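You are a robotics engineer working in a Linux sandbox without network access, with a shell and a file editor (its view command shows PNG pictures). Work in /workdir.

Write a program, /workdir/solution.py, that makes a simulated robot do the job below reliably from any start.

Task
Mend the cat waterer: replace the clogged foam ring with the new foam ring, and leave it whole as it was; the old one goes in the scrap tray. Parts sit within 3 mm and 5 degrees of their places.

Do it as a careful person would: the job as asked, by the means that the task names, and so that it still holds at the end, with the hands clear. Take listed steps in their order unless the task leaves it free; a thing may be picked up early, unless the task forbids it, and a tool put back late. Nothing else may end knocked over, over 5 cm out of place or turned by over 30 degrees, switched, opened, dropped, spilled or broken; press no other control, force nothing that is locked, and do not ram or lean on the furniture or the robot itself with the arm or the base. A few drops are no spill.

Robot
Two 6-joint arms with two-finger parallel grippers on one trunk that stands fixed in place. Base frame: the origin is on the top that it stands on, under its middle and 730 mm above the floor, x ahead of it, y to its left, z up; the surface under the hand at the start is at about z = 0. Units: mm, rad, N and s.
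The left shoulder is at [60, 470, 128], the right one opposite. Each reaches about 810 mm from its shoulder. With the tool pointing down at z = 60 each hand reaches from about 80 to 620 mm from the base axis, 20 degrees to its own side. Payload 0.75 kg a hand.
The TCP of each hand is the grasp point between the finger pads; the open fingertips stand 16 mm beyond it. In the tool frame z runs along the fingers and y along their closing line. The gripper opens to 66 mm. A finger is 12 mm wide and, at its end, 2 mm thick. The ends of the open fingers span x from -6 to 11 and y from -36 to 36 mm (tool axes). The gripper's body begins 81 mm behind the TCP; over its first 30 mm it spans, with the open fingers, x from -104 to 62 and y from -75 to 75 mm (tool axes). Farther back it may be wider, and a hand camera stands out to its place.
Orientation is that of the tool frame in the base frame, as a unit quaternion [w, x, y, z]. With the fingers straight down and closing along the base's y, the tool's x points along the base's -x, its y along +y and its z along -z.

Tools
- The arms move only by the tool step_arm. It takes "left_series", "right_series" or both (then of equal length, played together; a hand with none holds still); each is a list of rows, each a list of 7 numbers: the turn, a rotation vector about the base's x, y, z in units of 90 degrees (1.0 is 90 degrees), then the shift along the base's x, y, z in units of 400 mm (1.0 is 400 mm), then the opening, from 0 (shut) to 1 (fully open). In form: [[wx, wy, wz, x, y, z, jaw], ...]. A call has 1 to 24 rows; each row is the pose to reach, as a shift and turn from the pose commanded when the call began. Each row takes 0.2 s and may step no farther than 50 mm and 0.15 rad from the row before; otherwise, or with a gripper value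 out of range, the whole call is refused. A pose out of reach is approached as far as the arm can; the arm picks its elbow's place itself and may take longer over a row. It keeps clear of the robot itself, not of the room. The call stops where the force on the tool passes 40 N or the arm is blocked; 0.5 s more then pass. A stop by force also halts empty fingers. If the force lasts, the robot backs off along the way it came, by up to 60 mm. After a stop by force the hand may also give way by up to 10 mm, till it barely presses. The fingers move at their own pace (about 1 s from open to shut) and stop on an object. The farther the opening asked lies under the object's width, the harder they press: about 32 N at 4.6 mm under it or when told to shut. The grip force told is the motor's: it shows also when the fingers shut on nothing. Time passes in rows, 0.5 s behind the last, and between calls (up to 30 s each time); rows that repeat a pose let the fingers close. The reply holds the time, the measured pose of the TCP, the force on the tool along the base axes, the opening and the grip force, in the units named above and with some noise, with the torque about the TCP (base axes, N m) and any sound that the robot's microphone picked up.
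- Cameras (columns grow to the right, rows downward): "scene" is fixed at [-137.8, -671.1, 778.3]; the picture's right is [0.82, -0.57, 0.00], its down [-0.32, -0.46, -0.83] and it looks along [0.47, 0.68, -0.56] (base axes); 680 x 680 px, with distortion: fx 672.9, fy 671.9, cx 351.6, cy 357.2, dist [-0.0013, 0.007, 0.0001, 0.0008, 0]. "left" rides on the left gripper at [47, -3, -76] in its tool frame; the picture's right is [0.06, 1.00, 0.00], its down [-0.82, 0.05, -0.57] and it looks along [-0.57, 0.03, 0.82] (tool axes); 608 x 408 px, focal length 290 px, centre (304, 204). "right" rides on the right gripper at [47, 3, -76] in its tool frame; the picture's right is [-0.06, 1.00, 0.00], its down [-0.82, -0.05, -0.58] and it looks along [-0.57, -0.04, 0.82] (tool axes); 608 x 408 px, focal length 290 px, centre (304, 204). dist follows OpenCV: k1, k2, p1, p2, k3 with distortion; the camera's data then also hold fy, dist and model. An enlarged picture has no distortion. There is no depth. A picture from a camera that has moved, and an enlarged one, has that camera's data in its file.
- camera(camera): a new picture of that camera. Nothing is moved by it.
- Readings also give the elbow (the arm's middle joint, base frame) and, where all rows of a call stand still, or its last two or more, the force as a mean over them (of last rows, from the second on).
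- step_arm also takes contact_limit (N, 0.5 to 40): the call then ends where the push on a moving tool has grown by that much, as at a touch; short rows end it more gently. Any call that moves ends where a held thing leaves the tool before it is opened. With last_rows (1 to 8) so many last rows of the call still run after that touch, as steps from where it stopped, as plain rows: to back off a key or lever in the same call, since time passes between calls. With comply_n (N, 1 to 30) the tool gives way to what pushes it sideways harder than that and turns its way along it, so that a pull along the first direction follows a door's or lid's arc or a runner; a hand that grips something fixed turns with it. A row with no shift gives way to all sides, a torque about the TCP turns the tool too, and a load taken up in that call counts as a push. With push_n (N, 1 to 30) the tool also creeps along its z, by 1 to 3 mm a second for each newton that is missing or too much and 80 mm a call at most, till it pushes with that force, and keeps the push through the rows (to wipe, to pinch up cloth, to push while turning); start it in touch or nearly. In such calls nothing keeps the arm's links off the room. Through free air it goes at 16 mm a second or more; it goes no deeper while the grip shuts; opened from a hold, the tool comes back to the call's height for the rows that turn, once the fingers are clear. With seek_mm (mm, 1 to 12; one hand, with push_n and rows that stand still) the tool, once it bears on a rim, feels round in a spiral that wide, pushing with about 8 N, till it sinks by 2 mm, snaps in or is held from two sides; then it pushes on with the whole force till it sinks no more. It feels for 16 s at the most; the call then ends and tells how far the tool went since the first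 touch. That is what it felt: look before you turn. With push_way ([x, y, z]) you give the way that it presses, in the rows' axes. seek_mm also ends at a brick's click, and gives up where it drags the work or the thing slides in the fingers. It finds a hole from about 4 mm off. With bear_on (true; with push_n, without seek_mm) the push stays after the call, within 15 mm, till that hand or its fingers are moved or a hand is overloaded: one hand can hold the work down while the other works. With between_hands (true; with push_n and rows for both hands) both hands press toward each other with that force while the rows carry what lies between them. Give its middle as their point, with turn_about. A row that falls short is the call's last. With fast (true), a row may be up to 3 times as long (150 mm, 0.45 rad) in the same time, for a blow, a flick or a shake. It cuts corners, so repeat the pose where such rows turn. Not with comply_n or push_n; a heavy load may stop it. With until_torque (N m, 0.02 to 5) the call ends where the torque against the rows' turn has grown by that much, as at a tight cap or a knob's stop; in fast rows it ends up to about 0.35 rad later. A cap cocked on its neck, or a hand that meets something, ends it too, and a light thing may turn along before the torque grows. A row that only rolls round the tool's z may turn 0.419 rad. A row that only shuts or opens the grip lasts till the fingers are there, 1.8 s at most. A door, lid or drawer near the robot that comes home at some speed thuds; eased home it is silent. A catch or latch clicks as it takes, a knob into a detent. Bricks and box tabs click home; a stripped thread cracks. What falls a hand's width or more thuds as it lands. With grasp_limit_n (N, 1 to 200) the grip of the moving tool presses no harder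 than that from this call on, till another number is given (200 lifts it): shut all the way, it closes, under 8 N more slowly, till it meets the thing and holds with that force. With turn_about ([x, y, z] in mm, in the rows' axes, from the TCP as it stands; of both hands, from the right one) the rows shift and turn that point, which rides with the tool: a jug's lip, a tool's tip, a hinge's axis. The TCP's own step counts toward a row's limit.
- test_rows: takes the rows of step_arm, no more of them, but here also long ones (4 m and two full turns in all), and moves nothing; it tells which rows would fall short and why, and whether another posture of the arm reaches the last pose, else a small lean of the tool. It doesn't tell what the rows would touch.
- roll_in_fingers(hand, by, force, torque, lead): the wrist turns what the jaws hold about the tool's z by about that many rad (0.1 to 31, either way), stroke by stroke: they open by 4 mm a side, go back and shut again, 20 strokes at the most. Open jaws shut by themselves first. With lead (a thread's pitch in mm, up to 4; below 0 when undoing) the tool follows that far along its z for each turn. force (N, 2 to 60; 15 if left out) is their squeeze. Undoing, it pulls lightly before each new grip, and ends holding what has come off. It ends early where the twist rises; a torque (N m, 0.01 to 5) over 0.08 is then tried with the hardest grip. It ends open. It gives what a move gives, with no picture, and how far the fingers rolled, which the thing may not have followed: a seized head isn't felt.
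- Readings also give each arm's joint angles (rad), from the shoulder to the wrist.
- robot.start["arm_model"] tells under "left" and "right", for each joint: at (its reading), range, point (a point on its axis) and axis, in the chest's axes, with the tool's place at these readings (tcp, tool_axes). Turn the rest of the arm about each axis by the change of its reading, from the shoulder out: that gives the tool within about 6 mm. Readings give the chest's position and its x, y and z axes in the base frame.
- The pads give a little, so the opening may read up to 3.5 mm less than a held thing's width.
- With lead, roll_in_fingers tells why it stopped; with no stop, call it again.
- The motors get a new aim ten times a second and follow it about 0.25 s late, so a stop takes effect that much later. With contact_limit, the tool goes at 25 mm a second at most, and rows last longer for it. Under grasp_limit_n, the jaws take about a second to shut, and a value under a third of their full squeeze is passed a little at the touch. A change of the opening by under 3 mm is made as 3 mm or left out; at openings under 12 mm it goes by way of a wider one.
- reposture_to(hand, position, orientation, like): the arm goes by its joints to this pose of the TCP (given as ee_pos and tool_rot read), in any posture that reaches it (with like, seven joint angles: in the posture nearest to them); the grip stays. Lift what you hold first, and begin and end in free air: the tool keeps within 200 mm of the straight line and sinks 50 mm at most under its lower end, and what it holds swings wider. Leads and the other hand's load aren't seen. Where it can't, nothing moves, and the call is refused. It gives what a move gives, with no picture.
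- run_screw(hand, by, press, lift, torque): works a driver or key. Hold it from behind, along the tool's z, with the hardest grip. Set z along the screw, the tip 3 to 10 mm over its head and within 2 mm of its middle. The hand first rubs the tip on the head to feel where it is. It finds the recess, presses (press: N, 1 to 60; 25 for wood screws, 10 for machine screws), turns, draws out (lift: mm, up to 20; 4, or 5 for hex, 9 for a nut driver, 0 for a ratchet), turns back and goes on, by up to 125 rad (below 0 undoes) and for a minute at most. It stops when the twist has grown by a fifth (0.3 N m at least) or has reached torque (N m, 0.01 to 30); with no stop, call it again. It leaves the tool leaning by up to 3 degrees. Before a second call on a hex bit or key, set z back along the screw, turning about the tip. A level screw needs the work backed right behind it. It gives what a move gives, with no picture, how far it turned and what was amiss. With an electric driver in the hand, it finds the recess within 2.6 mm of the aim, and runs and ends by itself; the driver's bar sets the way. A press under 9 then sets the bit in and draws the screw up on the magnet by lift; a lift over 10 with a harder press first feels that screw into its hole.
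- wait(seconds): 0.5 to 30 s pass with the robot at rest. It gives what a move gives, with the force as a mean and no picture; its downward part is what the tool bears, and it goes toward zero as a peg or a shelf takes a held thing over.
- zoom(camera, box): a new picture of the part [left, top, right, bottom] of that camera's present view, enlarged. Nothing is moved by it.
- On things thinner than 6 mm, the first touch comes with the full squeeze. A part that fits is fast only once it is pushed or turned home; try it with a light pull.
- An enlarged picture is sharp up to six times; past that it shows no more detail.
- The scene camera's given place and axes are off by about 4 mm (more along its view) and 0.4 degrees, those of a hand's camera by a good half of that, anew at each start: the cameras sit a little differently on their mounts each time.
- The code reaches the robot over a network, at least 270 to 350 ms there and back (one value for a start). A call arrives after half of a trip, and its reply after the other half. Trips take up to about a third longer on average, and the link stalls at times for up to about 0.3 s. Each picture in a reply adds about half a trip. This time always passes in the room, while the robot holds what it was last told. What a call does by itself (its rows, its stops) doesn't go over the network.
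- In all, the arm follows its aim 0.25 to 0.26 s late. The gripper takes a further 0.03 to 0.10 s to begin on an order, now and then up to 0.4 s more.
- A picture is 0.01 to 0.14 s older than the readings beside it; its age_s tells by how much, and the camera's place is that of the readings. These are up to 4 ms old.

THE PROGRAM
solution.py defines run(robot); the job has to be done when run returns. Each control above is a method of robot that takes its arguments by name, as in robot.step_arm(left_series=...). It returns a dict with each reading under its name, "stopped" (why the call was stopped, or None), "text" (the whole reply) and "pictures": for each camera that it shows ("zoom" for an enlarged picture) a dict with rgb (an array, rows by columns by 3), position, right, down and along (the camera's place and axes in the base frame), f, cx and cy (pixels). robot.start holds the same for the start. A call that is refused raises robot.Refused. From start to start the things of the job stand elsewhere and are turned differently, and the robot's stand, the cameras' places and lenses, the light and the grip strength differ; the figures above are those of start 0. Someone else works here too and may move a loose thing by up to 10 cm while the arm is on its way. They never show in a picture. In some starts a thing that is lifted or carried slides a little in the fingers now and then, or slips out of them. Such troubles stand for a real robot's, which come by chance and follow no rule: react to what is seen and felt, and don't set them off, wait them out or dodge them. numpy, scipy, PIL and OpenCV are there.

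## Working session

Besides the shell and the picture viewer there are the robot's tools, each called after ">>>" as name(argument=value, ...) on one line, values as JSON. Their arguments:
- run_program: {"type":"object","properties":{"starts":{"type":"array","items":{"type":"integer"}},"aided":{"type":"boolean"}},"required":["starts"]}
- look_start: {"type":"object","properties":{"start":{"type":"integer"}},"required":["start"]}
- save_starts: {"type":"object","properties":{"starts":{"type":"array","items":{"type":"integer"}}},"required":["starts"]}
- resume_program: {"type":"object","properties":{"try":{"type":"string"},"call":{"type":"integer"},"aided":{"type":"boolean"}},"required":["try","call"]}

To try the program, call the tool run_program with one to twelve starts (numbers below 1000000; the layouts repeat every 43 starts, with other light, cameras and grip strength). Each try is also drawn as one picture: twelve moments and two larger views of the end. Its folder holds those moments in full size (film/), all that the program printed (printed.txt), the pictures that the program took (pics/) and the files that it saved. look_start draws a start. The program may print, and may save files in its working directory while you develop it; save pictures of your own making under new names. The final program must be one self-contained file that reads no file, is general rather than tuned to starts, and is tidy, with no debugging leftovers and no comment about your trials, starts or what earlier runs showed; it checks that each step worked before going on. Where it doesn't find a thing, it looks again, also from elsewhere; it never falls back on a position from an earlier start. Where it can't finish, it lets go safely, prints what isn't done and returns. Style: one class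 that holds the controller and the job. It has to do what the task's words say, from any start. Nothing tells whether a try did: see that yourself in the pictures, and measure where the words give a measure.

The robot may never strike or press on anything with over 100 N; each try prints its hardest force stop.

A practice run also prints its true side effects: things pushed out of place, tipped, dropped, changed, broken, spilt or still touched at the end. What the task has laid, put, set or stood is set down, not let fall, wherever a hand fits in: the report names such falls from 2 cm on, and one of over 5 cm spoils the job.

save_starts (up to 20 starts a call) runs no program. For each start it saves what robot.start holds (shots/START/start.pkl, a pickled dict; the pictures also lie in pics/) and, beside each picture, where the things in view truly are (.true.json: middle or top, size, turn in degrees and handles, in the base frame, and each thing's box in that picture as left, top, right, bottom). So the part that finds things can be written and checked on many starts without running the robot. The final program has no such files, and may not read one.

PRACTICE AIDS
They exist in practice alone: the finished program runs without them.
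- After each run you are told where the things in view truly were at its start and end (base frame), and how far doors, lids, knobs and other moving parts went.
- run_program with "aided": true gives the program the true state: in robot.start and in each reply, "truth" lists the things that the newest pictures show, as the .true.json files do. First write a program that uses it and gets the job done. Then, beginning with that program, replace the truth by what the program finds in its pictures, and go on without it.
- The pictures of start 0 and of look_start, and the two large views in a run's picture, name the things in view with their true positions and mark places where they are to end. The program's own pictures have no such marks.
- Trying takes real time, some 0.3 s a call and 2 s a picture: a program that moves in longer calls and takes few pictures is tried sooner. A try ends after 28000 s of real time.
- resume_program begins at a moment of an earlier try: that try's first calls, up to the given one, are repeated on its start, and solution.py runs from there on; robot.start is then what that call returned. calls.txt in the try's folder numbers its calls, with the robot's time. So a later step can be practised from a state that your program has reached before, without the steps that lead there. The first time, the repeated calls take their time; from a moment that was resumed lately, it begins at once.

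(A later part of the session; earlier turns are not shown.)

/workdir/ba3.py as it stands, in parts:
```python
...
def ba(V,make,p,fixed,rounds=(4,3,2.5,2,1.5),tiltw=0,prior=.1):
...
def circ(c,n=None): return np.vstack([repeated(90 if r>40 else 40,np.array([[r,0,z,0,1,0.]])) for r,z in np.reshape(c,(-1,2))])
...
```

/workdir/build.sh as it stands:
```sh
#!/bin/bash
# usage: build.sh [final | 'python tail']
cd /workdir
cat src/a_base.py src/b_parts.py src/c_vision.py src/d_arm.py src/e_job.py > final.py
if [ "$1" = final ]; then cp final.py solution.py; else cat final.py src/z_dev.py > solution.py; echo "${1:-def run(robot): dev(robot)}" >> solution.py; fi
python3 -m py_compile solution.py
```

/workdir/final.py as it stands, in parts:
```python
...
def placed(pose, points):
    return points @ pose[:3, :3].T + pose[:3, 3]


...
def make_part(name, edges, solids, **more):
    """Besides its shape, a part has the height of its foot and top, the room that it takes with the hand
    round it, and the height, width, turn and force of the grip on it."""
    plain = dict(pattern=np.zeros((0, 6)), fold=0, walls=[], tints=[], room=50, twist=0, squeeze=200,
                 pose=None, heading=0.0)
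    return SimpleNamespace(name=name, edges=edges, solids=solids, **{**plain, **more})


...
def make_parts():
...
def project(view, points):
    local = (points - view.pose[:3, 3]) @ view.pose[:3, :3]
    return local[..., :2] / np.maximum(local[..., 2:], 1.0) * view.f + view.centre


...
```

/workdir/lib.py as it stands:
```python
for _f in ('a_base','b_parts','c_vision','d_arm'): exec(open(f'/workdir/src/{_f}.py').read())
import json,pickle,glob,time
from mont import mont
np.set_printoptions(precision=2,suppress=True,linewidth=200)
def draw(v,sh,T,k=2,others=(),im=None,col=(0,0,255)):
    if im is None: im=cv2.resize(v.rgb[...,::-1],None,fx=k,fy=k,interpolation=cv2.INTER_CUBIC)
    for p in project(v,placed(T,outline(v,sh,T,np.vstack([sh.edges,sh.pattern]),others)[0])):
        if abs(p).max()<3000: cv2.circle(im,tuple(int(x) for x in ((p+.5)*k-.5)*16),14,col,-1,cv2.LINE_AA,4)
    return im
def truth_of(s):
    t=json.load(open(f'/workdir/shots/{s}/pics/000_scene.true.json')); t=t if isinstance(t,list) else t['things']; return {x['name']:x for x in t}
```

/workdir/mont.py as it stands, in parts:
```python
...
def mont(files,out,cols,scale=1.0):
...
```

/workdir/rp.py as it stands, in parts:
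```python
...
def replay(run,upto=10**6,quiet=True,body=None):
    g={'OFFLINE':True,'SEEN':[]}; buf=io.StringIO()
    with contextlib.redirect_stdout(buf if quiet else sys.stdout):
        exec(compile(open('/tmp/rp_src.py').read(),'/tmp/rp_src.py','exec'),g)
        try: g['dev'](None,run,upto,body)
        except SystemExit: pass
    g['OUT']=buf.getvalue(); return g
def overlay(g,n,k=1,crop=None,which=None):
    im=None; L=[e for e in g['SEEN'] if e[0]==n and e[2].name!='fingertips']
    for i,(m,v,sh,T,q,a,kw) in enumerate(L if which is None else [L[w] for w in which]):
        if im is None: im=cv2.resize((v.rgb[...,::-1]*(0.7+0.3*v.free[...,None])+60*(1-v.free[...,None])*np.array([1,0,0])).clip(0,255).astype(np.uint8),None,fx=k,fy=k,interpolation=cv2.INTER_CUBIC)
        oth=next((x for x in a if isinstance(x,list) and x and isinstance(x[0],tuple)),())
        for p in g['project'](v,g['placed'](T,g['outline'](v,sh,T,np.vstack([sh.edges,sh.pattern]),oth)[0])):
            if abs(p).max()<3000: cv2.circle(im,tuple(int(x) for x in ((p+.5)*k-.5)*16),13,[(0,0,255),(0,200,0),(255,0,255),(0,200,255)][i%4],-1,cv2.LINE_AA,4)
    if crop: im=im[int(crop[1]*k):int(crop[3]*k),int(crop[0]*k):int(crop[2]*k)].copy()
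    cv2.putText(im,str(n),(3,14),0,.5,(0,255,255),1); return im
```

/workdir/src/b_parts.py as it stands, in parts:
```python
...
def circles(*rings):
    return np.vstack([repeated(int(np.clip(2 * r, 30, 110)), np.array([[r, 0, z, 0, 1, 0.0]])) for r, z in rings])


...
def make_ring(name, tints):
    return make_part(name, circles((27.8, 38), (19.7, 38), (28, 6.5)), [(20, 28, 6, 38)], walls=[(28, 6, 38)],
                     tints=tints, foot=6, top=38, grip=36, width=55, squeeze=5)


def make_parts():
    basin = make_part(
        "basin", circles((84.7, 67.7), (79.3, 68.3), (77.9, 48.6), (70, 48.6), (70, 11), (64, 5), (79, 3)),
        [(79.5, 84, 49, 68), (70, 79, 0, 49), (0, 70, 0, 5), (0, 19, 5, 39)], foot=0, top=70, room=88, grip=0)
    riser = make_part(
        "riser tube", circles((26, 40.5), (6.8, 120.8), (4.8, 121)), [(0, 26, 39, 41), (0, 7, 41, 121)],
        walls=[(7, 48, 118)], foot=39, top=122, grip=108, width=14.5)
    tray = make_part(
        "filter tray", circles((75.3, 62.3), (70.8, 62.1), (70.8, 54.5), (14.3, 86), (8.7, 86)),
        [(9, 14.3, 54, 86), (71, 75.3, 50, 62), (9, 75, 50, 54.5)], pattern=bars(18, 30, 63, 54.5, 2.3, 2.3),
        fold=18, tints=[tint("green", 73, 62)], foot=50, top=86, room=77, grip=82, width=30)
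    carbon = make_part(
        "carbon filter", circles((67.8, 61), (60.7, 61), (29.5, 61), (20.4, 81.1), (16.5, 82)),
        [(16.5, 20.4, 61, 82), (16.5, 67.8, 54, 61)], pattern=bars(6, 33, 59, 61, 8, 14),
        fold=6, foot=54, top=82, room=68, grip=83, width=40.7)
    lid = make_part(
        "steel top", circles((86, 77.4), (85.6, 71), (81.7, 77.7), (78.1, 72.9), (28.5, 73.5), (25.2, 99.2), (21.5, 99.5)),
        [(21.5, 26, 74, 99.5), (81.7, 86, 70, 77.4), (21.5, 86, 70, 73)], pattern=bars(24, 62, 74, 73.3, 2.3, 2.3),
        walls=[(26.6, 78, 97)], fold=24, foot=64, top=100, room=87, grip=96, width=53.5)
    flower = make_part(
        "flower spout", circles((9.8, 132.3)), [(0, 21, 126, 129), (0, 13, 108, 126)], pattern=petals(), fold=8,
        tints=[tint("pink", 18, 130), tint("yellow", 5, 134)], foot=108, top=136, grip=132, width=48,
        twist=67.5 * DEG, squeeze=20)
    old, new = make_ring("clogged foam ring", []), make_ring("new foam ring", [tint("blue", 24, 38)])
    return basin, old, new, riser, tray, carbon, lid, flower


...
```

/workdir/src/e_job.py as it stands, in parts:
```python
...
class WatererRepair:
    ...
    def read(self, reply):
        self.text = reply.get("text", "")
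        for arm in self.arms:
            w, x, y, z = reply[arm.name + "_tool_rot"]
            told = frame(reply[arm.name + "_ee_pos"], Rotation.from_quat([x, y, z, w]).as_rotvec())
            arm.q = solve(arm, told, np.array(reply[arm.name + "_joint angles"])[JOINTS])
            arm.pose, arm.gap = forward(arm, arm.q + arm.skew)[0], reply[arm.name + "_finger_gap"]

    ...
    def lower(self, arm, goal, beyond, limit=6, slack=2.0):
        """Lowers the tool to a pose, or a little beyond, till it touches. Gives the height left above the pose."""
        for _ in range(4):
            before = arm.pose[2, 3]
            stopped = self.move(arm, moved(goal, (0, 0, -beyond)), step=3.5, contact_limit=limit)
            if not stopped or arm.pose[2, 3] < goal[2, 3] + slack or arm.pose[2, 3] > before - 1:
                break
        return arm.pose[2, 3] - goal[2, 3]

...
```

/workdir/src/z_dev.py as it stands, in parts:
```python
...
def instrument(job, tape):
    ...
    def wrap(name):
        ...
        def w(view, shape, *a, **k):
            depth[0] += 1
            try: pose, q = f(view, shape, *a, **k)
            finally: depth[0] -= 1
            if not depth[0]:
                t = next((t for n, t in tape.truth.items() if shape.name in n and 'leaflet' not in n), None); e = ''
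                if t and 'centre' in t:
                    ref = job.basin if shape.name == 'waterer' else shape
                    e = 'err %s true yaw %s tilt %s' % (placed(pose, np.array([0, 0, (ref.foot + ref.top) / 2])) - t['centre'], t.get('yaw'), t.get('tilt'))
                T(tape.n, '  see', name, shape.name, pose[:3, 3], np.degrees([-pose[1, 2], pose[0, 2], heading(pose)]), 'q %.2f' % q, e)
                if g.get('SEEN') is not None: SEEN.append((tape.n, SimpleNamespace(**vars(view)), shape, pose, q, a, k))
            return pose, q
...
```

>>> run_program(starts=[17], aided=true)

```text
start 17: the program ran to its end; ended at 275 s after 148 calls; force stops 0; side effects: none; picture: runs/016_start17/film.png
truly, at the start (base frame, mm): new foam ring middle [277.0, -39.0, 25.0], turned 26.0 degrees; filter tray middle [360.0, 150.0, 77.0], turned -90.0 degrees; carbon filter middle [360.0, 150.0, 77.0], turned -90.0 degrees; steel top middle [360.0, 150.0, 91.0], turned -90.0 degrees; riser tube middle [360.0, 150.0, 90.0], turned -90.0 degrees; flower spout middle [360.0, 150.0, 131.0], turned -90.0 degrees; scrap top [310.0, 420.0, 13.0], turned -90.0 degrees; red shorts middle [304.0, -429.0, 34.0], its own corners (two of the hem, then the upper outer ends) [[258.0, -419.0, 1.0], [267.0, -548.0, 1.0], [371.0, -547.0, 5.0], [397.0, -399.0, 2.0]], the middle of its top edge [324.0, -505.0, 1.0], 18% lying open; scrap tray middle [310.0, 420.0, 22.0], turned -90.0 degrees; waterer basin middle [360.0, 150.0, 44.0], turned -90.0 degrees; grey project board middle [360.0, 150.0, 5.0], turned -90.0 degrees; address label middle [240.0, 660.0, 77.0], turned -90.0 degrees
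truly, at the end (base frame, mm): new foam ring middle [277.0, -39.0, 25.0], turned 26.0 degrees; filter tray middle [98.0, 209.0, 18.0], turned -90.0 degrees; carbon filter middle [248.0, 278.0, 23.0], turned -90.0 degrees; steel top middle [456.0, 320.0, 27.0], turned -88.0 degrees; cordless pump middle [360.0, 150.0, 38.0], turned -90.0 degrees; riser tube middle [440.0, 475.0, 51.0], turned -91.0 degrees; flower spout middle [232.0, 64.0, 23.0], turned -90.0 degrees; clogged foam ring middle [308.0, 421.0, 29.0], turned -90.0 degrees; scrap top [310.0, 420.0, 13.0], turned -90.0 degrees; scrap tray middle [310.0, 420.0, 22.0], turned -90.0 degrees; waterer basin middle [360.0, 150.0, 44.0], turned -90.0 degrees; grey project board middle [360.0, 150.0, 5.0], turned -90.0 degrees; label feeder middle [266.0, 660.0, 40.0], turned -90.0 degrees; address label middle [240.0, 660.0, 77.0], turned -90.0 degrees; toy fish middle [97.0, 615.0, 13.0], turned -5.0 degrees; treat box middle [98.0, 705.0, 18.0], turned -87.0 degrees
ring
    self.take(self.right, self.new_ring)
    ~~~~~~~~~^^^^^^^^^^^^^^^^^^^^^^^^^^^
  File "solution.py", line 778, in take
    raise InterruptedError(f"The fingers met something on their way round the {part.name}")
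InterruptedError: The fingers met something on their way round the new foam ring

calls 148 time 274.8
```

```bash
cd /workdir && tail -n +20 runs/016_start17/trace.txt | sed 's/take_off\///; s/true yaw/ty/' | cut -c1-190 | head -120
```

```text
17   see locate waterer [356.3 150.1   9.4] [-0.   0.1 -0.7] q 0.80 err [-3.7  0.1  0.4] ty -90.0 tilt 0
17   see refine waterer [356.3 150.1   9.4] [-0.   0.1 -0.7] q 0.00 err [-3.7  0.1  0.4] ty -90.0 tilt 0
17   see locate flower spout [356.6 150.3   9.1] [ 0.  -0.  -0.7] q 0.76 err [-3.4  0.2  0.1] ty -90.0 tilt 0
18 R take/hold_down/move [357.7  89.3 117.1] F [-2.7, -3.7, 0.9] gap 0.0 23.3 
19 R take/hold_down/settle/move [355.5  91.2 110.1] F [1.1, 0.1, 0.7] gap 0.0 23.9 
20 R take/hold_down/lower/move [356.   91.9 100.3] F [-1.2, -1.0, 3.4] gap 0.0 23.9 row 7 (right hand): touch; the commanded pose now lies on th
21 R take/hold_down/load [357.5  91.7  99.8] F [0.89, 0.93, 23.17] gap 0.0 23.3 
22 L take/move [358.1 157.8 185.6] F [-0.7, 0.1, -0.3] gap 66.0 0.0 
23   see locate waterer [355.8 149.7   9. ] [ 0.1  0.1 -0.8] q 0.71 err [-4.2 -0.3  0. ] ty -90.0 tilt 0
23   see refine waterer [355.8 149.7   9. ] [ 0.1  0.1 -0.8] q 0.00 err [-4.2 -0.3  0. ] ty -90.0 tilt 0
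23   see locate flower spout [356.1 149.6   8.2] [-0.1 -0.  -0.7] q 0.67 err [-4.  -0.3 -0.8] ty -90.0 tilt 0
24 L take/settle/move [357.4 150.5 180.2] F [3.9, -3.6, 0.5] gap 66.0 0.0 
25 L take/settle/move [356.6 151.9 177.2] F [3.2, -3.2, 1.4] gap 66.0 0.1 
26 L take/lower/move [356.9 153.9 139.1] F [-0.1, 0.0, 0.7] gap 66.0 0.0 
27 L take/settle/move [357.1 152.1 139.9] F [-2.2, 1.7, -0.9] gap 66.0 0.0 
28 L take/set_jaw [357.3 151.  141.2] F [-1.61, 1.86, 0.34] gap 51.7 17.7 
29 L take/pull_loose/load [357.6 150.5 147.6] F [-2.47, 3.42, -4.2] gap 51.7 17.8  heard: pop
30 L take/move [357.3 150.6 172.7] F [-0.3, 0.0, -1.7] gap 51.7 17.2 
31 R take/let_up/load [356.3  92.3 101.6] F [-0.83, -0.92, -1.33] gap 0.0 23.7 
32 R take/let_up/move [358.9  95.5 129. ] F [-0.2, -0.2, -2.7] gap 0.0 23.3 
33 R take/let_up/stand_by/travel/move [ 312.4 -184.8  252.7] F [2.2, 2.3, 0.9] gap 66.0 0.0 
34 L set_down/travel/move [224.3  69.8  63.1] F [0.1, 0.2, 1.1] gap 51.7 17.1 
35   see locate flower spout [222.3  70.3 -70.6] [ 0.9  0.2 -0.7] q 0.69 err [-6.4  1.4  0.4] ty -90.0 tilt 1
36 L set_down/move [227.6  66.7  42.1] F [0.3, 0.8, 2.0] gap 51.7 17.3 
37 L set_down/lower/move [227.7  66.6  34.1] F [1.0, -1.0, 6.1] gap 51.7 17.1 row 5 (left hand): touch; the commanded pose now lies on the
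38 L set_down/release/set_jaw [227.8  66.3  34.1] F [0.66, -1.36, 1.34] gap 65.6 0.1 
39 L set_down/release/move [230.2  62.5  92.5] F [0.7, 0.2, -2.5] gap 65.6 0.0 
40   see locate flower spout [226.7  65.1 -97.8] [ 0.  -0.1 -0.9] q 0.76 err [-5.5  1.1  1.2] ty -90.0 tilt 0
41 L take/find/travel/move [315.4 149.7 194. ] F [3.4, -4.2, 0.5] gap 65.6 0.2 
42   see locate waterer [356.  150.4   9.2] [ 0.   0.1 -0.8] q 0.76 err [-3.9  0.4  0.2] ty -90.0 tilt 0
42   see refine waterer [356.4 150.6   9.2] [ 0.   0.1 -0.8] q 0.45 err [-3.5  0.6  0.2] ty -90.0 tilt 0
42   see locate steel top [356.1 150.4   9.1] [ 0.   0.  -0.8] q 0.84 err [-3.8  0.4  0.1] ty -90.0 tilt 0
43 L take/move [358.7 149.6 149.4] F [-2.6, 2.8, -0.9] gap 65.6 0.1 
44   see locate waterer [356.  150.1   8.4] [ 0.   0.2 -0.8] q 0.72 err [-3.9  0.1 -0.6] ty -90.0 tilt 0
44   see refine waterer [356.1 150.2   8.4] [ 0.   0.2 -0.8] q 0.41 err [-3.7  0.1 -0.6] ty -90.0 tilt 0
44   see locate steel top [356.1 150.2   8.3] [ 0.1  0.1 -0.8] q 0.83 err [-3.7  0.1 -0.7] ty -90.0 tilt 0
45 L take/settle/move [358.  151.3 139.4] F [0.0, -0.3, 1.0] gap 65.6 0.0 
46 L take/settle/move [359.7 147.7 143.9] F [0.6, -0.9, -1.1] gap 65.6 0.1 
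47 L take/settle/move [360.2 151.  143.6] F [2.7, -2.1, 0.3] gap 65.6 0.0 
48 L take/settle/move [358.1 150.4 140.2] F [-0.3, -0.8, 1.6] gap 65.6 0.0 
49 L take/lower/move [358.4 150.1 104.4] F [0.0, -0.1, 1.9] gap 65.6 0.1 
50 L take/set_jaw [358.6 150.5 103.9] F [-0.53, 0.65, 7.28] gap 53.5 30.0 
51 L take/move [362.4 148.2 177.3] F [1.6, -0.1, -3.3] gap 53.5 30.0 
52 L set_down/travel/move [451.9 322.   70.1] F [-0.1, -0.6, -0.5] gap 53.5 30.0 
53   see locate steel top [448.1 322.8 -26.7] [-0.3  0.8 -1.2] q 0.84 err [-2.8 -0.8 -1.7] ty -90.0 tilt 1
54 L set_down/move [457.  317.5  49.3] F [-0.2, 0.4, 0.4] gap 53.5 29.5 
55 L set_down/lower/move [455.5 317.7  43.6] F [-2.2, 0.3, -1.3] gap 53.5 29.9 row 5 (left hand): touch; the commanded pose now lies on the
56 L set_down/release/set_jaw [455.8 318.1  43.8] F [-1.3, 0.64, -0.52] gap 66.0 0.1 
57 L set_down/release/move [459.9 318.3 103.4] F [0.3, 0.3, -2.2] gap 66.0 0.1 
58   see locate steel top [452.9 319.4 -56. ] [0.1 0.2 1.1] q 0.81 err [-2.7 -0.7 -1. ] ty -88.0 tilt 0
59 L take/find/travel/move [316.3 149.2 179.5] F [1.7, 0.3, 1.6] gap 66.0 0.1 
60   see locate waterer [355.7 150.    9.7] [-0.2  0.1 29. ] q 0.50 err [-4.3  0.1  0.7] ty -90.0 tilt 0
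60   see refine waterer [357.2 150.1   8.2] [-0.1  0.  29.1] q 0.57 err [-2.8  0.1 -0.8] ty -90.0 tilt 0
60   see locate carbon filter [355.2 150.3  10.6] [-0.  -0.  29.1] q 0.71 err [-4.8  0.3  1.6] ty -90.0 tilt 0
61 L take/move [358.6 151.8 139.3] F [-2.0, 2.1, 0.1] gap 66.0 0.0 
62   see locate waterer [355.5 149.8   8.8] [-0.1  0.2 29.2] q 0.52 err [-4.4 -0.1 -0.2] ty -90.0 tilt 0
62   see refine waterer [356.3 150.4   7.8] [ 0.   0.  29.2] q 0.56 err [-3.6  0.4 -1.2] ty -90.0 tilt 0
62   see locate carbon filter [355.3 150.1   9.6] [ 0.2 -0.1 29.2] q 0.65 err [-4.8 -0.1  0.6] ty -90.0 tilt 0
63 L take/settle/move [358.1 153.2 128.9] F [0.4, -0.6, 0.8] gap 62.9 0.0 
64 L take/settle/move [357.4 151.2 129.4] F [-2.0, 2.9, 0.2] gap 62.9 0.0 
65 L take/lower/move [356.5 151.7  92.8] F [0.7, -0.3, 2.4] gap 62.9 0.0 
66 L take/settle/move [357.8 150.5  92.2] F [-2.4, 3.7, 0.5] gap 62.9 0.0 
67 L take/set_jaw [359.7 151.   92.4] F [-0.39, 0.22, 1.52] gap 40.5 29.5 
68 L take/move [358.1 149.5 175.3] F [0.5, -0.3, -1.8] gap 40.5 29.5 
69 L set_down/travel/move [249.7 282.7  73.9] F [0.8, 0.6, 0.4] gap 40.5 29.5 
70   see locate carbon filter [244.6 282.3 -12.1] [ 0.3  0.3 32.7] q 0.65 err [-4.   1.9 -0.1] ty -86.0 tilt 0
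71 L set_down/move [247.8 281.   49.3] F [0.8, 0.2, 0.9] gap 40.5 29.5 
72 L set_down/lower/move [248.6 280.8  40.5] F [1.5, -2.0, 5.1] gap 40.5 30.3 row 5 (left hand): touch; the commanded pose now lies on the
73 L set_down/release/set_jaw [247.4 283.7  40.5] F [-0.19, 0.17, 0.23] gap 62.5 0.1 
74 L set_down/release/move [250.4 283.9  91.4] F [0.1, -0.6, -2.3] gap 62.5 0.1 
75   see locate carbon filter [244.3 279.6 -44.1] [-0.   0.1 29.3] q 0.66 err [-3.6  1.7  0.9] ty -90.0 tilt 0
76 L take/find/travel/move [319.1 150.4 170.5] F [0.3, 1.0, 1.0] gap 66.0 0.1 
77   see locate waterer [355.8 150.1   9.2] [-0.1  0.3  9.2] q 0.54 err [-4.   0.1  0.2] ty -90.0 tilt 0
77   see refine waterer [357.4 150.2   8.2] [-0.1 -0.   9.3] q 0.48 err [-2.6  0.2 -0.8] ty -90.0 tilt 0
77   see locate filter tray [356.  150.1   9. ] [-0.1  0.   9.2] q 0.76 err [-4.   0.2 -0. ] ty -90.0 tilt 0
78 L take/move [358.2 151.8 135.7] F [-2.9, 2.1, -0.7] gap 66.0 0.0 
79   see locate waterer [355.6 150.    8.4] [-0.1  0.3  9.2] q 0.62 err [-4.2  0.1 -0.6] ty -90.0 tilt 0
79   see refine waterer [356.7 150.3   7.7] [0.  0.  9.2] q 0.55 err [-3.3  0.3 -1.3] ty -90.0 tilt 0
79   see locate filter tray [355.7 150.1   8.3] [-0.   0.1  9.2] q 0.75 err [-4.1  0.1 -0.7] ty -90.0 tilt 0
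80 L take/settle/move [359.9 150.1 127.8] F [0.2, -0.1, 1.0] gap 51.9 0.0 
81 L take/settle/move [358.8 150.8 126.7] F [1.2, -1.5, 0.6] gap 51.9 0.1 
82 L take/lower/move [358.5 151.   90. ] F [0.2, 0.0, 1.5] gap 51.9 0.0 
83 L take/set_jaw [358.8 150.3  89.5] F [0.47, -0.5, 2.74] gap 30.4 29.9 
84 L take/move [359.  151.6 176.7] F [0.8, -1.0, -1.8] gap 30.4 29.9 
85 L set_down/travel/move [ 96.5 209.4  74.8] F [-0.2, 0.3, 0.6] gap 30.4 30.4 
86   see locate filter tray [ 94.2 210.7  -7.9] [ 0.1 -0.9  9.2] q 0.77 err [-3.8  3.6  0.1] ty -90.0 tilt 1
87 L set_down/move [100.3 209.6  50.5] F [0.4, -0.2, 0.5] gap 30.4 30.4 
88 L set_down/lower/move [ 98.2 211.3  35.3] F [-0.5, 1.3, -0.1] gap 30.4 30.1 row 7 (left hand): touch; the commanded pose now lies on the
89 L set_down/release/set_jaw [ 98.5 211.5  35.4] F [-0.55, 1.04, -0.5] gap 52.4 0.1 
90 L set_down/release/move [ 99.  211.1  91.3] F [-0.9, -0.6, -2.3] gap 52.4 0.1 
91   see locate filter tray [ 94.6 212.  -48.5] [-0.2  0.2  9.1] q 0.85 err [-3.2  3.2  1.5] ty -90.0 tilt 0
92 L take/find/travel/move [318.4 149.1 196.6] F [-1.3, 1.9, -1.5] gap 66.0 0.1 
93   see locate waterer [357.  150.3   8.2] [-0.   0.1  0. ] q 0.57 err [-2.9  0.3 -0.8] ty -90.0 tilt 0
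93   see refine waterer [356.9 150.3   8.2] [-0.   0.2  0. ] q 0.58 err [-3.   0.3 -0.8] ty -90.0 tilt 0
93   see locate riser tube [356.6 150.2   8.6] [-0.1  0.3 -0. ] q 0.49 err [-3.   0.3 -0.9] ty -90.0 tilt 0
94 R take/hold_down/move [351.2  77.1 102.6] F [-2.2, -3.4, 1.2] gap 0.0 23.8 
95 R take/hold_down/settle/move [358.3  73.1  99.6] F [2.4, 4.1, -2.0] gap 0.0 23.5 
96 R take/hold_down/settle/move [355.7  72.6 102.7] F [3.0, 3.4, -1.8] gap 0.0 23.4 
97 R take/hold_down/lower/move [355.4  72.6  93.9] F [0.3, -1.0, 2.0] gap 0.0 23.7 row 8 (right hand): touch; the commanded pose now lies on th
98 R take/hold_down/lower/move [357.1  75.3  93.9] F [0.2, 0.4, 3.9] gap 0.0 23.1 row 4 (right hand): touch; the commanded pose now lies on th
99 R take/hold_down/load [357.   75.3  93.5] F [-4.44, -5.25, 26.3] gap 0.0 23.3 
100 L take/move [358.5 150.7 164.7] F [-2.2, 2.1, -0.8] gap 66.0 0.1 
101   see locate waterer [356.9 150.2   7.7] [-0.   0.2  0. ] q 0.65 err [-3.   0.2 -1.3] ty -90.0 tilt 0
101   see refine waterer [356.9 150.2   7.7] [-0.   0.2  0. ] q 0.65 err [-3.   0.2 -1.3] ty -90.0 tilt 0
101   see locate riser tube [356.7 150.2   7.4] [-0.   0.3 -0. ] q 0.56 err [-2.9  0.2 -2.1] ty -90.0 tilt 0
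102 L take/settle/move [361.4 150.7 153.4] F [1.0, -0.2, 2.1] gap 36.1 0.0 
103 L take/settle/move [359.  150.5 151.8] F [-2.9, 4.0, -0.9] gap 36.1 0.1 
104 L take/settle/move [360.3 150.8 153.3] F [-1.8, 1.9, -2.4] gap 36.1 0.0 
105 L take/lower/move [360.4 148.6 115.8] F [-0.5, 0.1, 1.4] gap 36.1 0.1 
106 L take/settle/move [360.9 150.7 116.7] F [2.6, -2.4, 0.7] gap 36.1 0.0 
107 L take/set_jaw [361.4 149.7 117.6] F [4.93, -6.04, -0.11] gap 14.5 29.6 
108 L take/pull_loose/load [362.1 148.8 124.5] F [-0.44, 1.39, -2.62] gap 14.5 29.8  heard: pop
109 L take/move [360.4 150.6 181.2] F [0.4, -0.6, -0.6] gap 14.5 30.3 
110 R take/let_up/load [358.8  78.4 100.1] F [-1.85, -1.8, -0.06] gap 0.0 23.6 
111 R take/let_up/move [361.3  83.4 125.4] F [0.4, 0.9, -2.2] gap 0.0 23.3 
112 R take/let_up/stand_by/travel/move [ 312.8 -183.3  250.4] F [2.6, 2.1, 0.0] gap 66.0 0.0 
113 L set_down/travel/move [446.  474.9 112.4] F [0.4, -1.4, 1.7] gap 14.5 29.6 
114   see locate riser tube [438.5 474.2   3.3] [-1.2  1.3 -1. ] q 0.55 err [-0.7 -0.1 -1.3] ty -91.0 tilt 2
115 L set_down/move [444.1 473.8  87.6] F [0.4, 0.1, 2.0] gap 14.5 30.3 
116 L set_down/lower/move [445.  473.1  77. ] F [2.2, -0.1, 2.5] gap 14.5 30.0 row 6 (left hand): touch; the commanded pose now lies on the
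```

```bash
cd /workdir && tail -n +140 runs/016_start17/trace.txt | sed 's/take_off\///; s/true yaw/ty/; s/scrap_old_ring\///; s/put_on\/fetch_new_ring\///' | cut -c1-170 | grep -v '^  File\|^    '; cat > o2.py <<'E'
import sys
from rp import *
run=sys.argv[1]; g=replay(run); ims=[]
for a in sys.argv[2:]:
    n,_,w=a.partition(':'); n=int(n); w=int(w) if w else -1
    L=[e for e in g['SEEN'] if e[0]==n and e[2].name!='fingertips']
    v,sh,T=L[w][1:4]
    P=g['project'](v,g['placed'](T,sh.edges[:,:3])); lo,hi=P.min(0),P.max(0); c=(lo+hi)/2; r=min(204,max(hi-lo)/2*1.5+10)
    c=np.clip(c,r,np.array(v.rgb.shape[1::-1])-r)
    ims.append(overlay(g,n,220/r,[c[0]-r,c[1]-r,c[0]+r,c[1]+r],which=[w]))
mont(ims,'m.png',min(4,len(ims)),1.0)
E
```

```text
117 L set_down/release/set_jaw [442.1 473.4  77.6] F [-2.07, 0.14, -0.29] gap 36.5 0.2 
118 L set_down/release/move [443.6 474.3 132.3] F [0.5, 0.2, -3.0] gap 36.5 0.0 
119   see locate riser tube [439.5 475.1 -31.3] [ 0.1  0.2 -0.6] q 0.48 err [-0.3 -0.1 -1.8] ty -91.0 tilt 0
120 L find_scrap_tray/travel/move [249.4 425.9 288.2] F [2.2, -0.9, 1.8] gap 65.6 0.1 
122 L take/find/travel/move [304.6 148.5 121.5] F [0.0, -0.4, 0.7] gap 65.6 0.1 
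123   see locate waterer [357.  150.4   7.7] [0.  0.  0.1] q 0.58 err [-3.   0.4 -1.3] ty -90.0 tilt 0
123   see refine waterer [356.9 150.4   8.1] [0.  0.3 0.1] q 0.60 err [-3.   0.4 -0.9] ty -90.0 tilt 0
123   see locate clogged foam ring [357.5 150.4   5.4] [-0.3  0.3  0. ] q 0.75 err [-2.4  0.5 -3.6] ty -90.0 tilt 0
124 L take/move [362.  152.6  84.5] F [-3.2, 2.9, 0.8] gap 65.6 0.1 
125   see locate waterer [356.2 150.4   7.9] [-0.1  0.1  0.1] q 0.56 err [-3.7  0.5 -1.1] ty -90.0 tilt 0
125   see refine waterer [356.2 150.4   8. ] [-0.2  0.3  0.1] q 0.62 err [-3.6  0.5 -1. ] ty -90.0 tilt 0
125   see locate clogged foam ring [356.6 150.5   5.6] [-0.  0.  0.] q 0.73 err [-3.4  0.5 -3.4] ty -90.0 tilt 0
126 L take/settle/move [360.2 151.8  78.3] F [0.1, 0.2, 1.8] gap 65.6 0.1 
127 L take/settle/move [358.8 149.6  77.8] F [0.7, -0.2, 0.8] gap 65.6 0.2 
128 L take/settle/move [360.2 151.6  78.7] F [-2.4, 1.5, -0.4] gap 65.6 0.1 
129 L take/settle/move [358.9 150.5  77.8] F [0.8, -2.0, 1.1] gap 65.6 0.1 
130 L take/lower/move [359.2 150.5  41.6] F [0.3, -0.9, 1.8] gap 65.6 0.0 
131 L take/set_jaw [359.7 150.3  40.8] F [-0.32, -0.07, 1.72] gap 55.4 7.7 
132 L take/move [359.6 149.6 138.7] F [-0.6, -0.7, -1.8] gap 55.7 6.2 
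133 L set_down/travel/move [314.4 421.   79.9] F [0.4, -0.3, 0.8] gap 55.7 6.4 
134   see locate clogged foam ring [311.  421.4  44.7] [-1.2  0.3 -0.3] q 0.63 err [-0.9  0.8 -3.3] ty -90.0 tilt 1
135 L set_down/move [311.6 420.3  50.4] F [0.4, 0.1, 1.5] gap 55.7 6.3 
136 L set_down/lower/move [310.  420.2  37.5] F [-0.6, 0.8, 0.8] gap 55.7 6.8 row 6 (left hand): touch; the commanded pose now lies on the
137 L set_down/release/set_jaw [309.  420.2  37.4] F [-0.87, -0.08, -0.23] gap 65.6 0.1 
138 L set_down/release/move [311.4 420.1  92.7] F [0.0, -1.2, -1.9] gap 65.6 0.1 
139   see locate clogged foam ring [306.6 421.8   3.5] [ 0.3 -0.  -1. ] q 0.72 err [-1.4  0.6 -3.5] ty -90.0 tilt 0
140 R take/find/travel/move [238.5 -40.2 126.8] F [0.8, 0.3, 1.2] gap 66.0 0.1 
141   see locate new foam ring [274.8 -39.    2.7] [-0.2 -0.1 -0. ] q 0.78 err [-2.2  0.1 -0.3] ty 26.0 tilt 0
142 R take/move [277.1 -40.9  85.6] F [0.7, 0.6, 1.4] gap 66.0 0.1 
143   see locate new foam ring [274.7 -38.7   2.8] [-0.2 -0.2  0.3] q 0.74 err [-2.4  0.4 -0.2] ty 26.0 tilt 0
144 R take/settle/move [277.4 -39.1  73. ] F [-2.2, -3.8, -0.4] gap 66.0 0.1 
145 R take/settle/move [282.2 -42.3  73.9] F [-0.8, -0.3, -2.2] gap 66.0 0.0 
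146 R take/settle/move [276.  -38.1  76. ] F [0.4, -0.6, -1.9] gap 66.0 0.0 
147 R take/settle/move [278.6 -36.5  75.4] F [2.2, 4.7, 0.2] gap 66.0 0.1 
148 R take/lower/move [277.5 -40.1  42.1] F [0.3, 0.6, 1.4] gap 66.0 0.1 
Traceback (most recent call last):
InterruptedError: The fingers met something on their way round the new foam ring

left skew [ 31.4   4.2   8.7 -59.8 -10.8 -16.2] mount [ 3.6  1.8 -5.9] play [ 2.8 20.5  6.4  2.4  3.5  2.7]
right skew [ 28.3  19.3 -26.9 -64.3  13.6 -55.5] mount [0.5 0.6 0.1] play [ 3.4 24.8  4.4  5.1  4.6  2. ]
```

```bash
cd /workdir && python3 o2.py 016_start17 125 134 139 143 125:1 101:1 101 70
```

```text
(no output)
```

View /workdir/m.png

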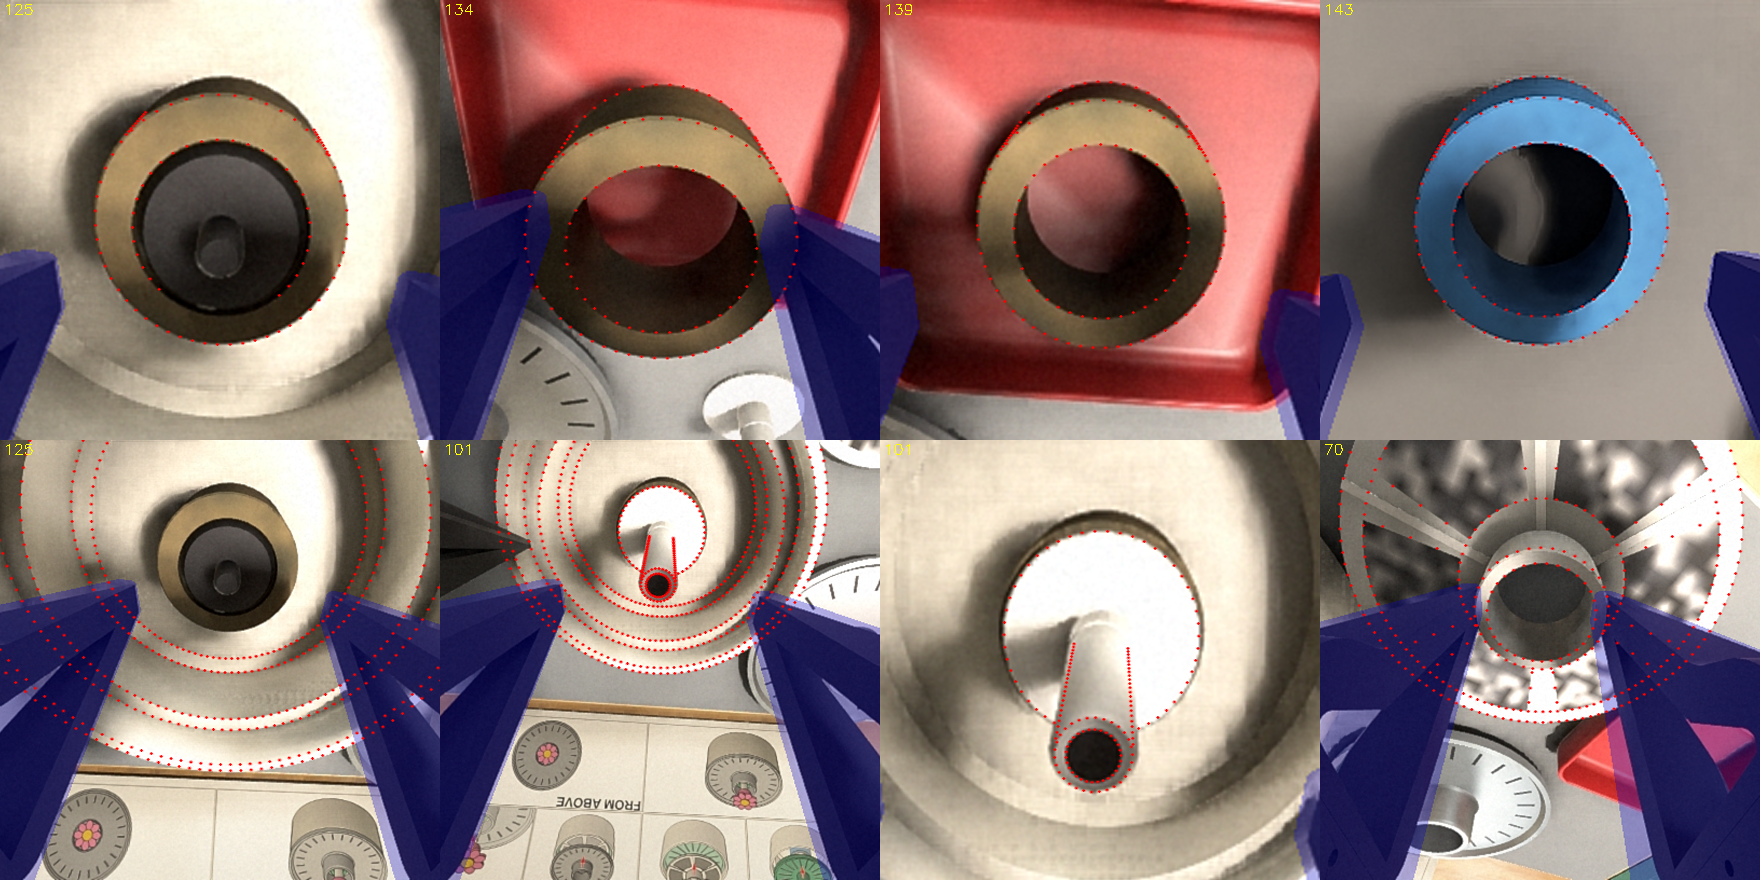

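```bash
cd /workdir && cat > ba4.py <<'E'
exec(open('ba3.py').read())
from rp import replay
g=replay('016_start17')
def get(n,w=0):
    e=[e for e in g['SEEN'] if e[0]==n and e[2].name!='fingertips'][w]; return [e[1],e[3].copy(),()]
basin=make_parts()[0]
V=[get(123),get(125)]
B=[84.7,67.7,79.3,68.3,77.9,48.6,70,48.6]
def mk(p): return make_part('x',circ(p),basin.solids+[(20,27.5,6,38)])
ba(V,mk,B+[27.3,38,19.4,38,27.5,6.5,17.5,39,4,51],fixed=list(range(8))+[9,11,13,15,17])
V=[get(123),get(125)]
ba(V,mk,B+[27.3,38,19.4,38,27.5,6.5,17.5,39,4,51],fixed=list(range(8)))
V=[get(n) for n in (123,125,134,139,141,143)]
V[0]=get(123,-1);V[1]=get(125,-1)
ba(V,lambda p:make_part('x',circ(p),[(20,27.5,6,38)]),[27.3,38,19.4,38,27.5,6.5,19.6,6.5],fixed=[0,1])
# basin alone
V=[get(n,1) for n in (60,62,77,79,93,101,123,125)]
for e,n in zip(V,(60,62,77,79,93,101,123,125)):
    e[2]=[x for x in g['SEEN'] if x[0]==n][1][5][1]
ba(V,lambda p:make_part('x',circ(p),basin.solids),B+[70,11,64,5,79,3],fixed=[0,1])
import cv2
ims=[]
for n,w,c,r in ((125,-1,None,45),(123,-1,None,35),(114,-1,None,110),(119,-1,None,100)):
    v,T,_=get(n,w); c=project(v,placed(T,np.array([0,0,45. if r<50 else 90]))).astype(int)
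    im=v.rgb[max(0,c[1]-r):c[1]+r,c[0]-r:c[0]+r,::-1]; 
    if r<50: im=(np.clip(im/110,0,1)**.8*255).astype(np.uint8)
    ims.append(cv2.resize(im,(400,400),interpolation=cv2.INTER_CUBIC))
mont(ims,'m.png',4)
E
python3 ba4.py
```

```text
  p [84.7, 67.7, 79.3, 68.3, 77.9, 48.6, 70.0, 48.6, 27.3, 38.0, 19.4, 38.0, 27.7, 6.5, 16.9, 39.0, 3.7, 51.0]
   [356.5 150.3   8.3] [-0.2 -0.8] q0.50 | [356.1 150.4   7.9] [-0.1 -0.4] q0.70
  p [84.7, 67.7, 79.3, 68.3, 77.9, 48.6, 70.0, 48.6, 27.9, 35.5, 19.6, 36.5, 27.8, 5.8, 17.5, 39.0, 4.3, 50.3]
   [356.8 150.3   8.3] [-0.1  0.4] q0.56 | [356.3 150.4   8. ] [-0.1  0.2] q0.64
  p [27.3, 38.0, 19.2, 38.8, 27.4, 8.2, 19.4, 8.6]
   [355.2 150.2   8.7] [-0.3  0.1] q0.69 | [355.6 150.4   8.2] [-0.1 -0.1] q0.71 | [309.9 421.4  46.4] [-1.2 -0.1] q0.81 | [305.6 421.7   6.2] [ 0.3 -0.1] q0.79 | [272.7 -38.9   6.1] [-0.4 -0.2] q0.80 | [273.5 -38.8   5.3] [-0.3 -0.1] q0.81Traceback (most recent call last):
  File "/workdir/ba4.py", line 20, in <module>
    ba(V,lambda p:make_part('x',circ(p),basin.solids),B+[70,11,64,5,79,3],fixed=[0,1])
    ~~^^^^^^^^^^^^^^^^^^^^^^^^^^^^^^^^^^^^^^^^^^^^^^^^^^^^^^^^^^^^^^^^^^^^^^^^^^^^^^^^
  File "<string>", line 7, in ba
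  File "<string>", line 109, in match
  File "<string>", line 72, in outline
TypeError: cannot unpack non-iterable int object
```

View /workdir/m.png

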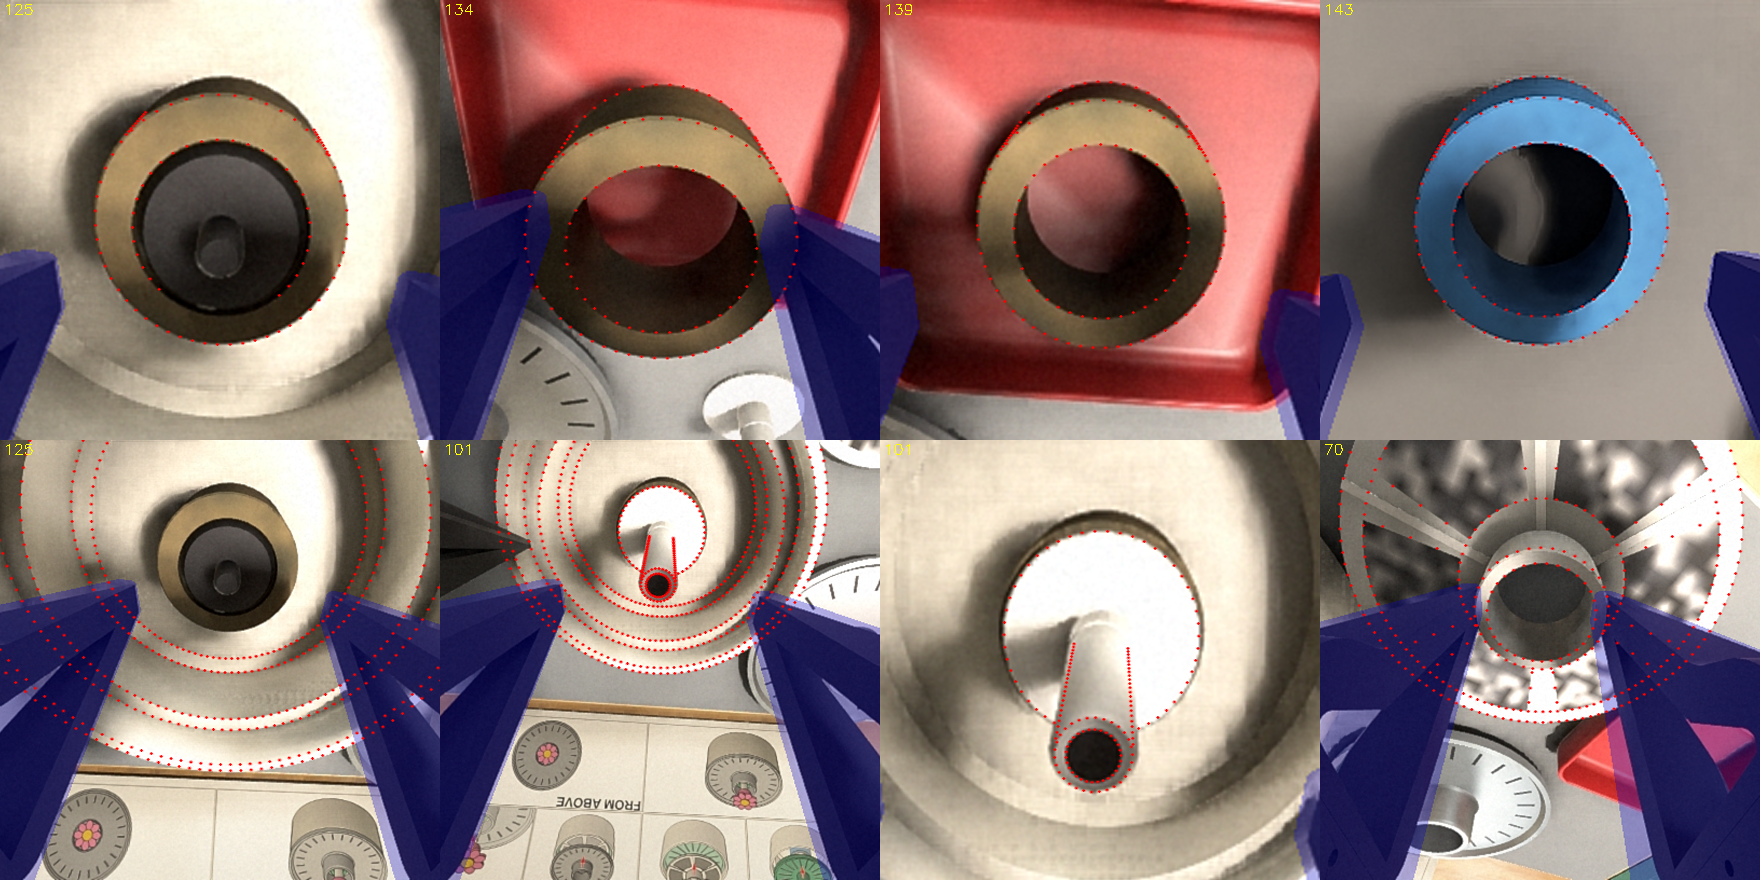

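```bash
cd /workdir && python3 - <<'E'
s=open('src/b_parts.py').read()
s=s.replace("circles((27.8, 38), (19.7, 38), (28, 6.5)), [(20, 28, 6, 38)], walls=[(28, 6, 38)]","circles((27.9, 36), (19.6, 36.6), (27.9, 6.2), (19.7, 6.5)), [(19.7, 28, 6, 36.5)], walls=[(28, 6, 36)]")
s=s.replace("(70, 11), (64, 5), (79, 3)),","(70, 11), (64, 5), (79, 3),\n                         (17.4, 39), (19, 37.3), (19, 6), (4.3, 50.5)),")
s=s.replace("(0, 19, 5, 39)], foot=0","(0, 18.8, 5, 38.5)], walls=[(19, 8, 36)],\n        foot=0")
s=s.replace("[(0, 26, 39, 41), (0, 7, 41, 121)],\n        walls=[(7, 48, 118)]","[(0, 26, 39, 41), (0, 7.5, 41, 121)],\n        walls=[(7.9, 48, 118)]")
open('src/b_parts.py','w').write(s)
s=open('src/e_job.py').read()
s=s.replace('''            if not stopped or arm.pose[2, 3] < goal[2, 3] + slack or arm.pose[2, 3] > before - 1:''','''            if arm.pose[2, 3] < goal[2, 3] + slack or stopped and arm.pose[2, 3] > before - 1:''')
open('src/e_job.py','w').write(s)
E
./build.sh; cat > tr.sh <<'E'
#!/bin/bash
# tr.sh run from to : compact trace
awk -v a=${2:-0} -v b=${3:-99999} '{n=($1+0>0)?$1+0:n} n>=a && n<=b' /workdir/runs/$1*/trace.txt | grep -v '^  File\|^    [a-z~^]' | sed 's/take_off\///; s/true yaw/ty/; s/scrap_old_ring\///; s/put_on\///; s/  see locate/ see/; s/  see refine/ ref/; s/\/move / /; s/; the commanded.*//; s/ (\(left\|right\) hand)//; s/  */ /g; s/\[ /[/g' | cut -c1-170
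E
chmod +x tr.sh
```

```text
(no output)
```

>>> run_program(starts=[17], aided=true)

```text
start 17: the program ran to its end; ended at 318 s after 162 calls; force stops 0; side effects: fo foam is still touched; picture: runs/017_start17/film.png
truly, at the start (base frame, mm): new foam ring middle [277.0, -39.0, 25.0], turned 26.0 degrees; filter tray middle [360.0, 150.0, 77.0], turned -90.0 degrees; carbon filter middle [360.0, 150.0, 77.0], turned -90.0 degrees; steel top middle [360.0, 150.0, 91.0], turned -90.0 degrees; riser tube middle [360.0, 150.0, 90.0], turned -90.0 degrees; flower spout middle [360.0, 150.0, 131.0], turned -90.0 degrees; scrap top [310.0, 420.0, 13.0], turned -90.0 degrees; red shorts middle [304.0, -429.0, 34.0], its own corners (two of the hem, then the upper outer ends) [[258.0, -419.0, 1.0], [267.0, -548.0, 1.0], [371.0, -547.0, 5.0], [397.0, -399.0, 2.0]], the middle of its top edge [324.0, -505.0, 1.0], 18% lying open; scrap tray middle [310.0, 420.0, 22.0], turned -90.0 degrees; waterer basin middle [360.0, 150.0, 44.0], turned -90.0 degrees; grey project board middle [360.0, 150.0, 5.0], turned -90.0 degrees; address label middle [240.0, 660.0, 77.0], turned -90.0 degrees
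truly, at the end (base frame, mm): new foam ring middle [362.0, 150.0, 92.0], turned 27.0 degrees; filter tray middle [98.0, 217.0, 18.0], turned -90.0 degrees; carbon filter middle [254.0, 279.0, 23.0], turned -89.0 degrees; steel top middle [457.0, 320.0, 27.0], turned -89.0 degrees; cordless pump middle [360.0, 150.0, 38.0], turned -90.0 degrees; riser tube middle [441.0, 476.0, 51.0], turned -89.0 degrees; flower spout middle [231.0, 65.0, 23.0], turned -90.0 degrees; clogged foam ring middle [310.0, 419.0, 29.0], turned -90.0 degrees; scrap top [310.0, 420.0, 13.0], turned -90.0 degrees; waterer basin middle [360.0, 150.0, 44.0], turned -90.0 degrees; grey project board middle [360.0, 150.0, 5.0], turned -90.0 degrees; cat waterer leaflet middle [657.0, 150.0, 133.0], turned -90.0 degrees; scrap tray middle [310.0, 420.0, 22.0], turned -90.0 degrees; red shorts middle [304.0, -429.0, 34.0], its own corners (two of the hem, then the upper outer ends) [[258.0, -419.0, 1.0], [267.0, -548.0, 1.0], [371.0, -547.0, 5.0], [397.0, -399.0, 2.0]], the middle of its top edge [324.0, -505.0, 1.0], 18% lying open
elf.put_on(part)
    ~~~~~~~~~~~^^^^^^
  File "solution.py", line 878, in put_on
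    self.put_in(part)
    ~~~~~~~~~~~^^^^^^
  File "solution.py", line 842, in put_in
    raise InterruptedError(f"The {part.name} was not seen in the hand")
InterruptedError: The new foam ring was not seen in the hand

calls 162 time 317.8
```

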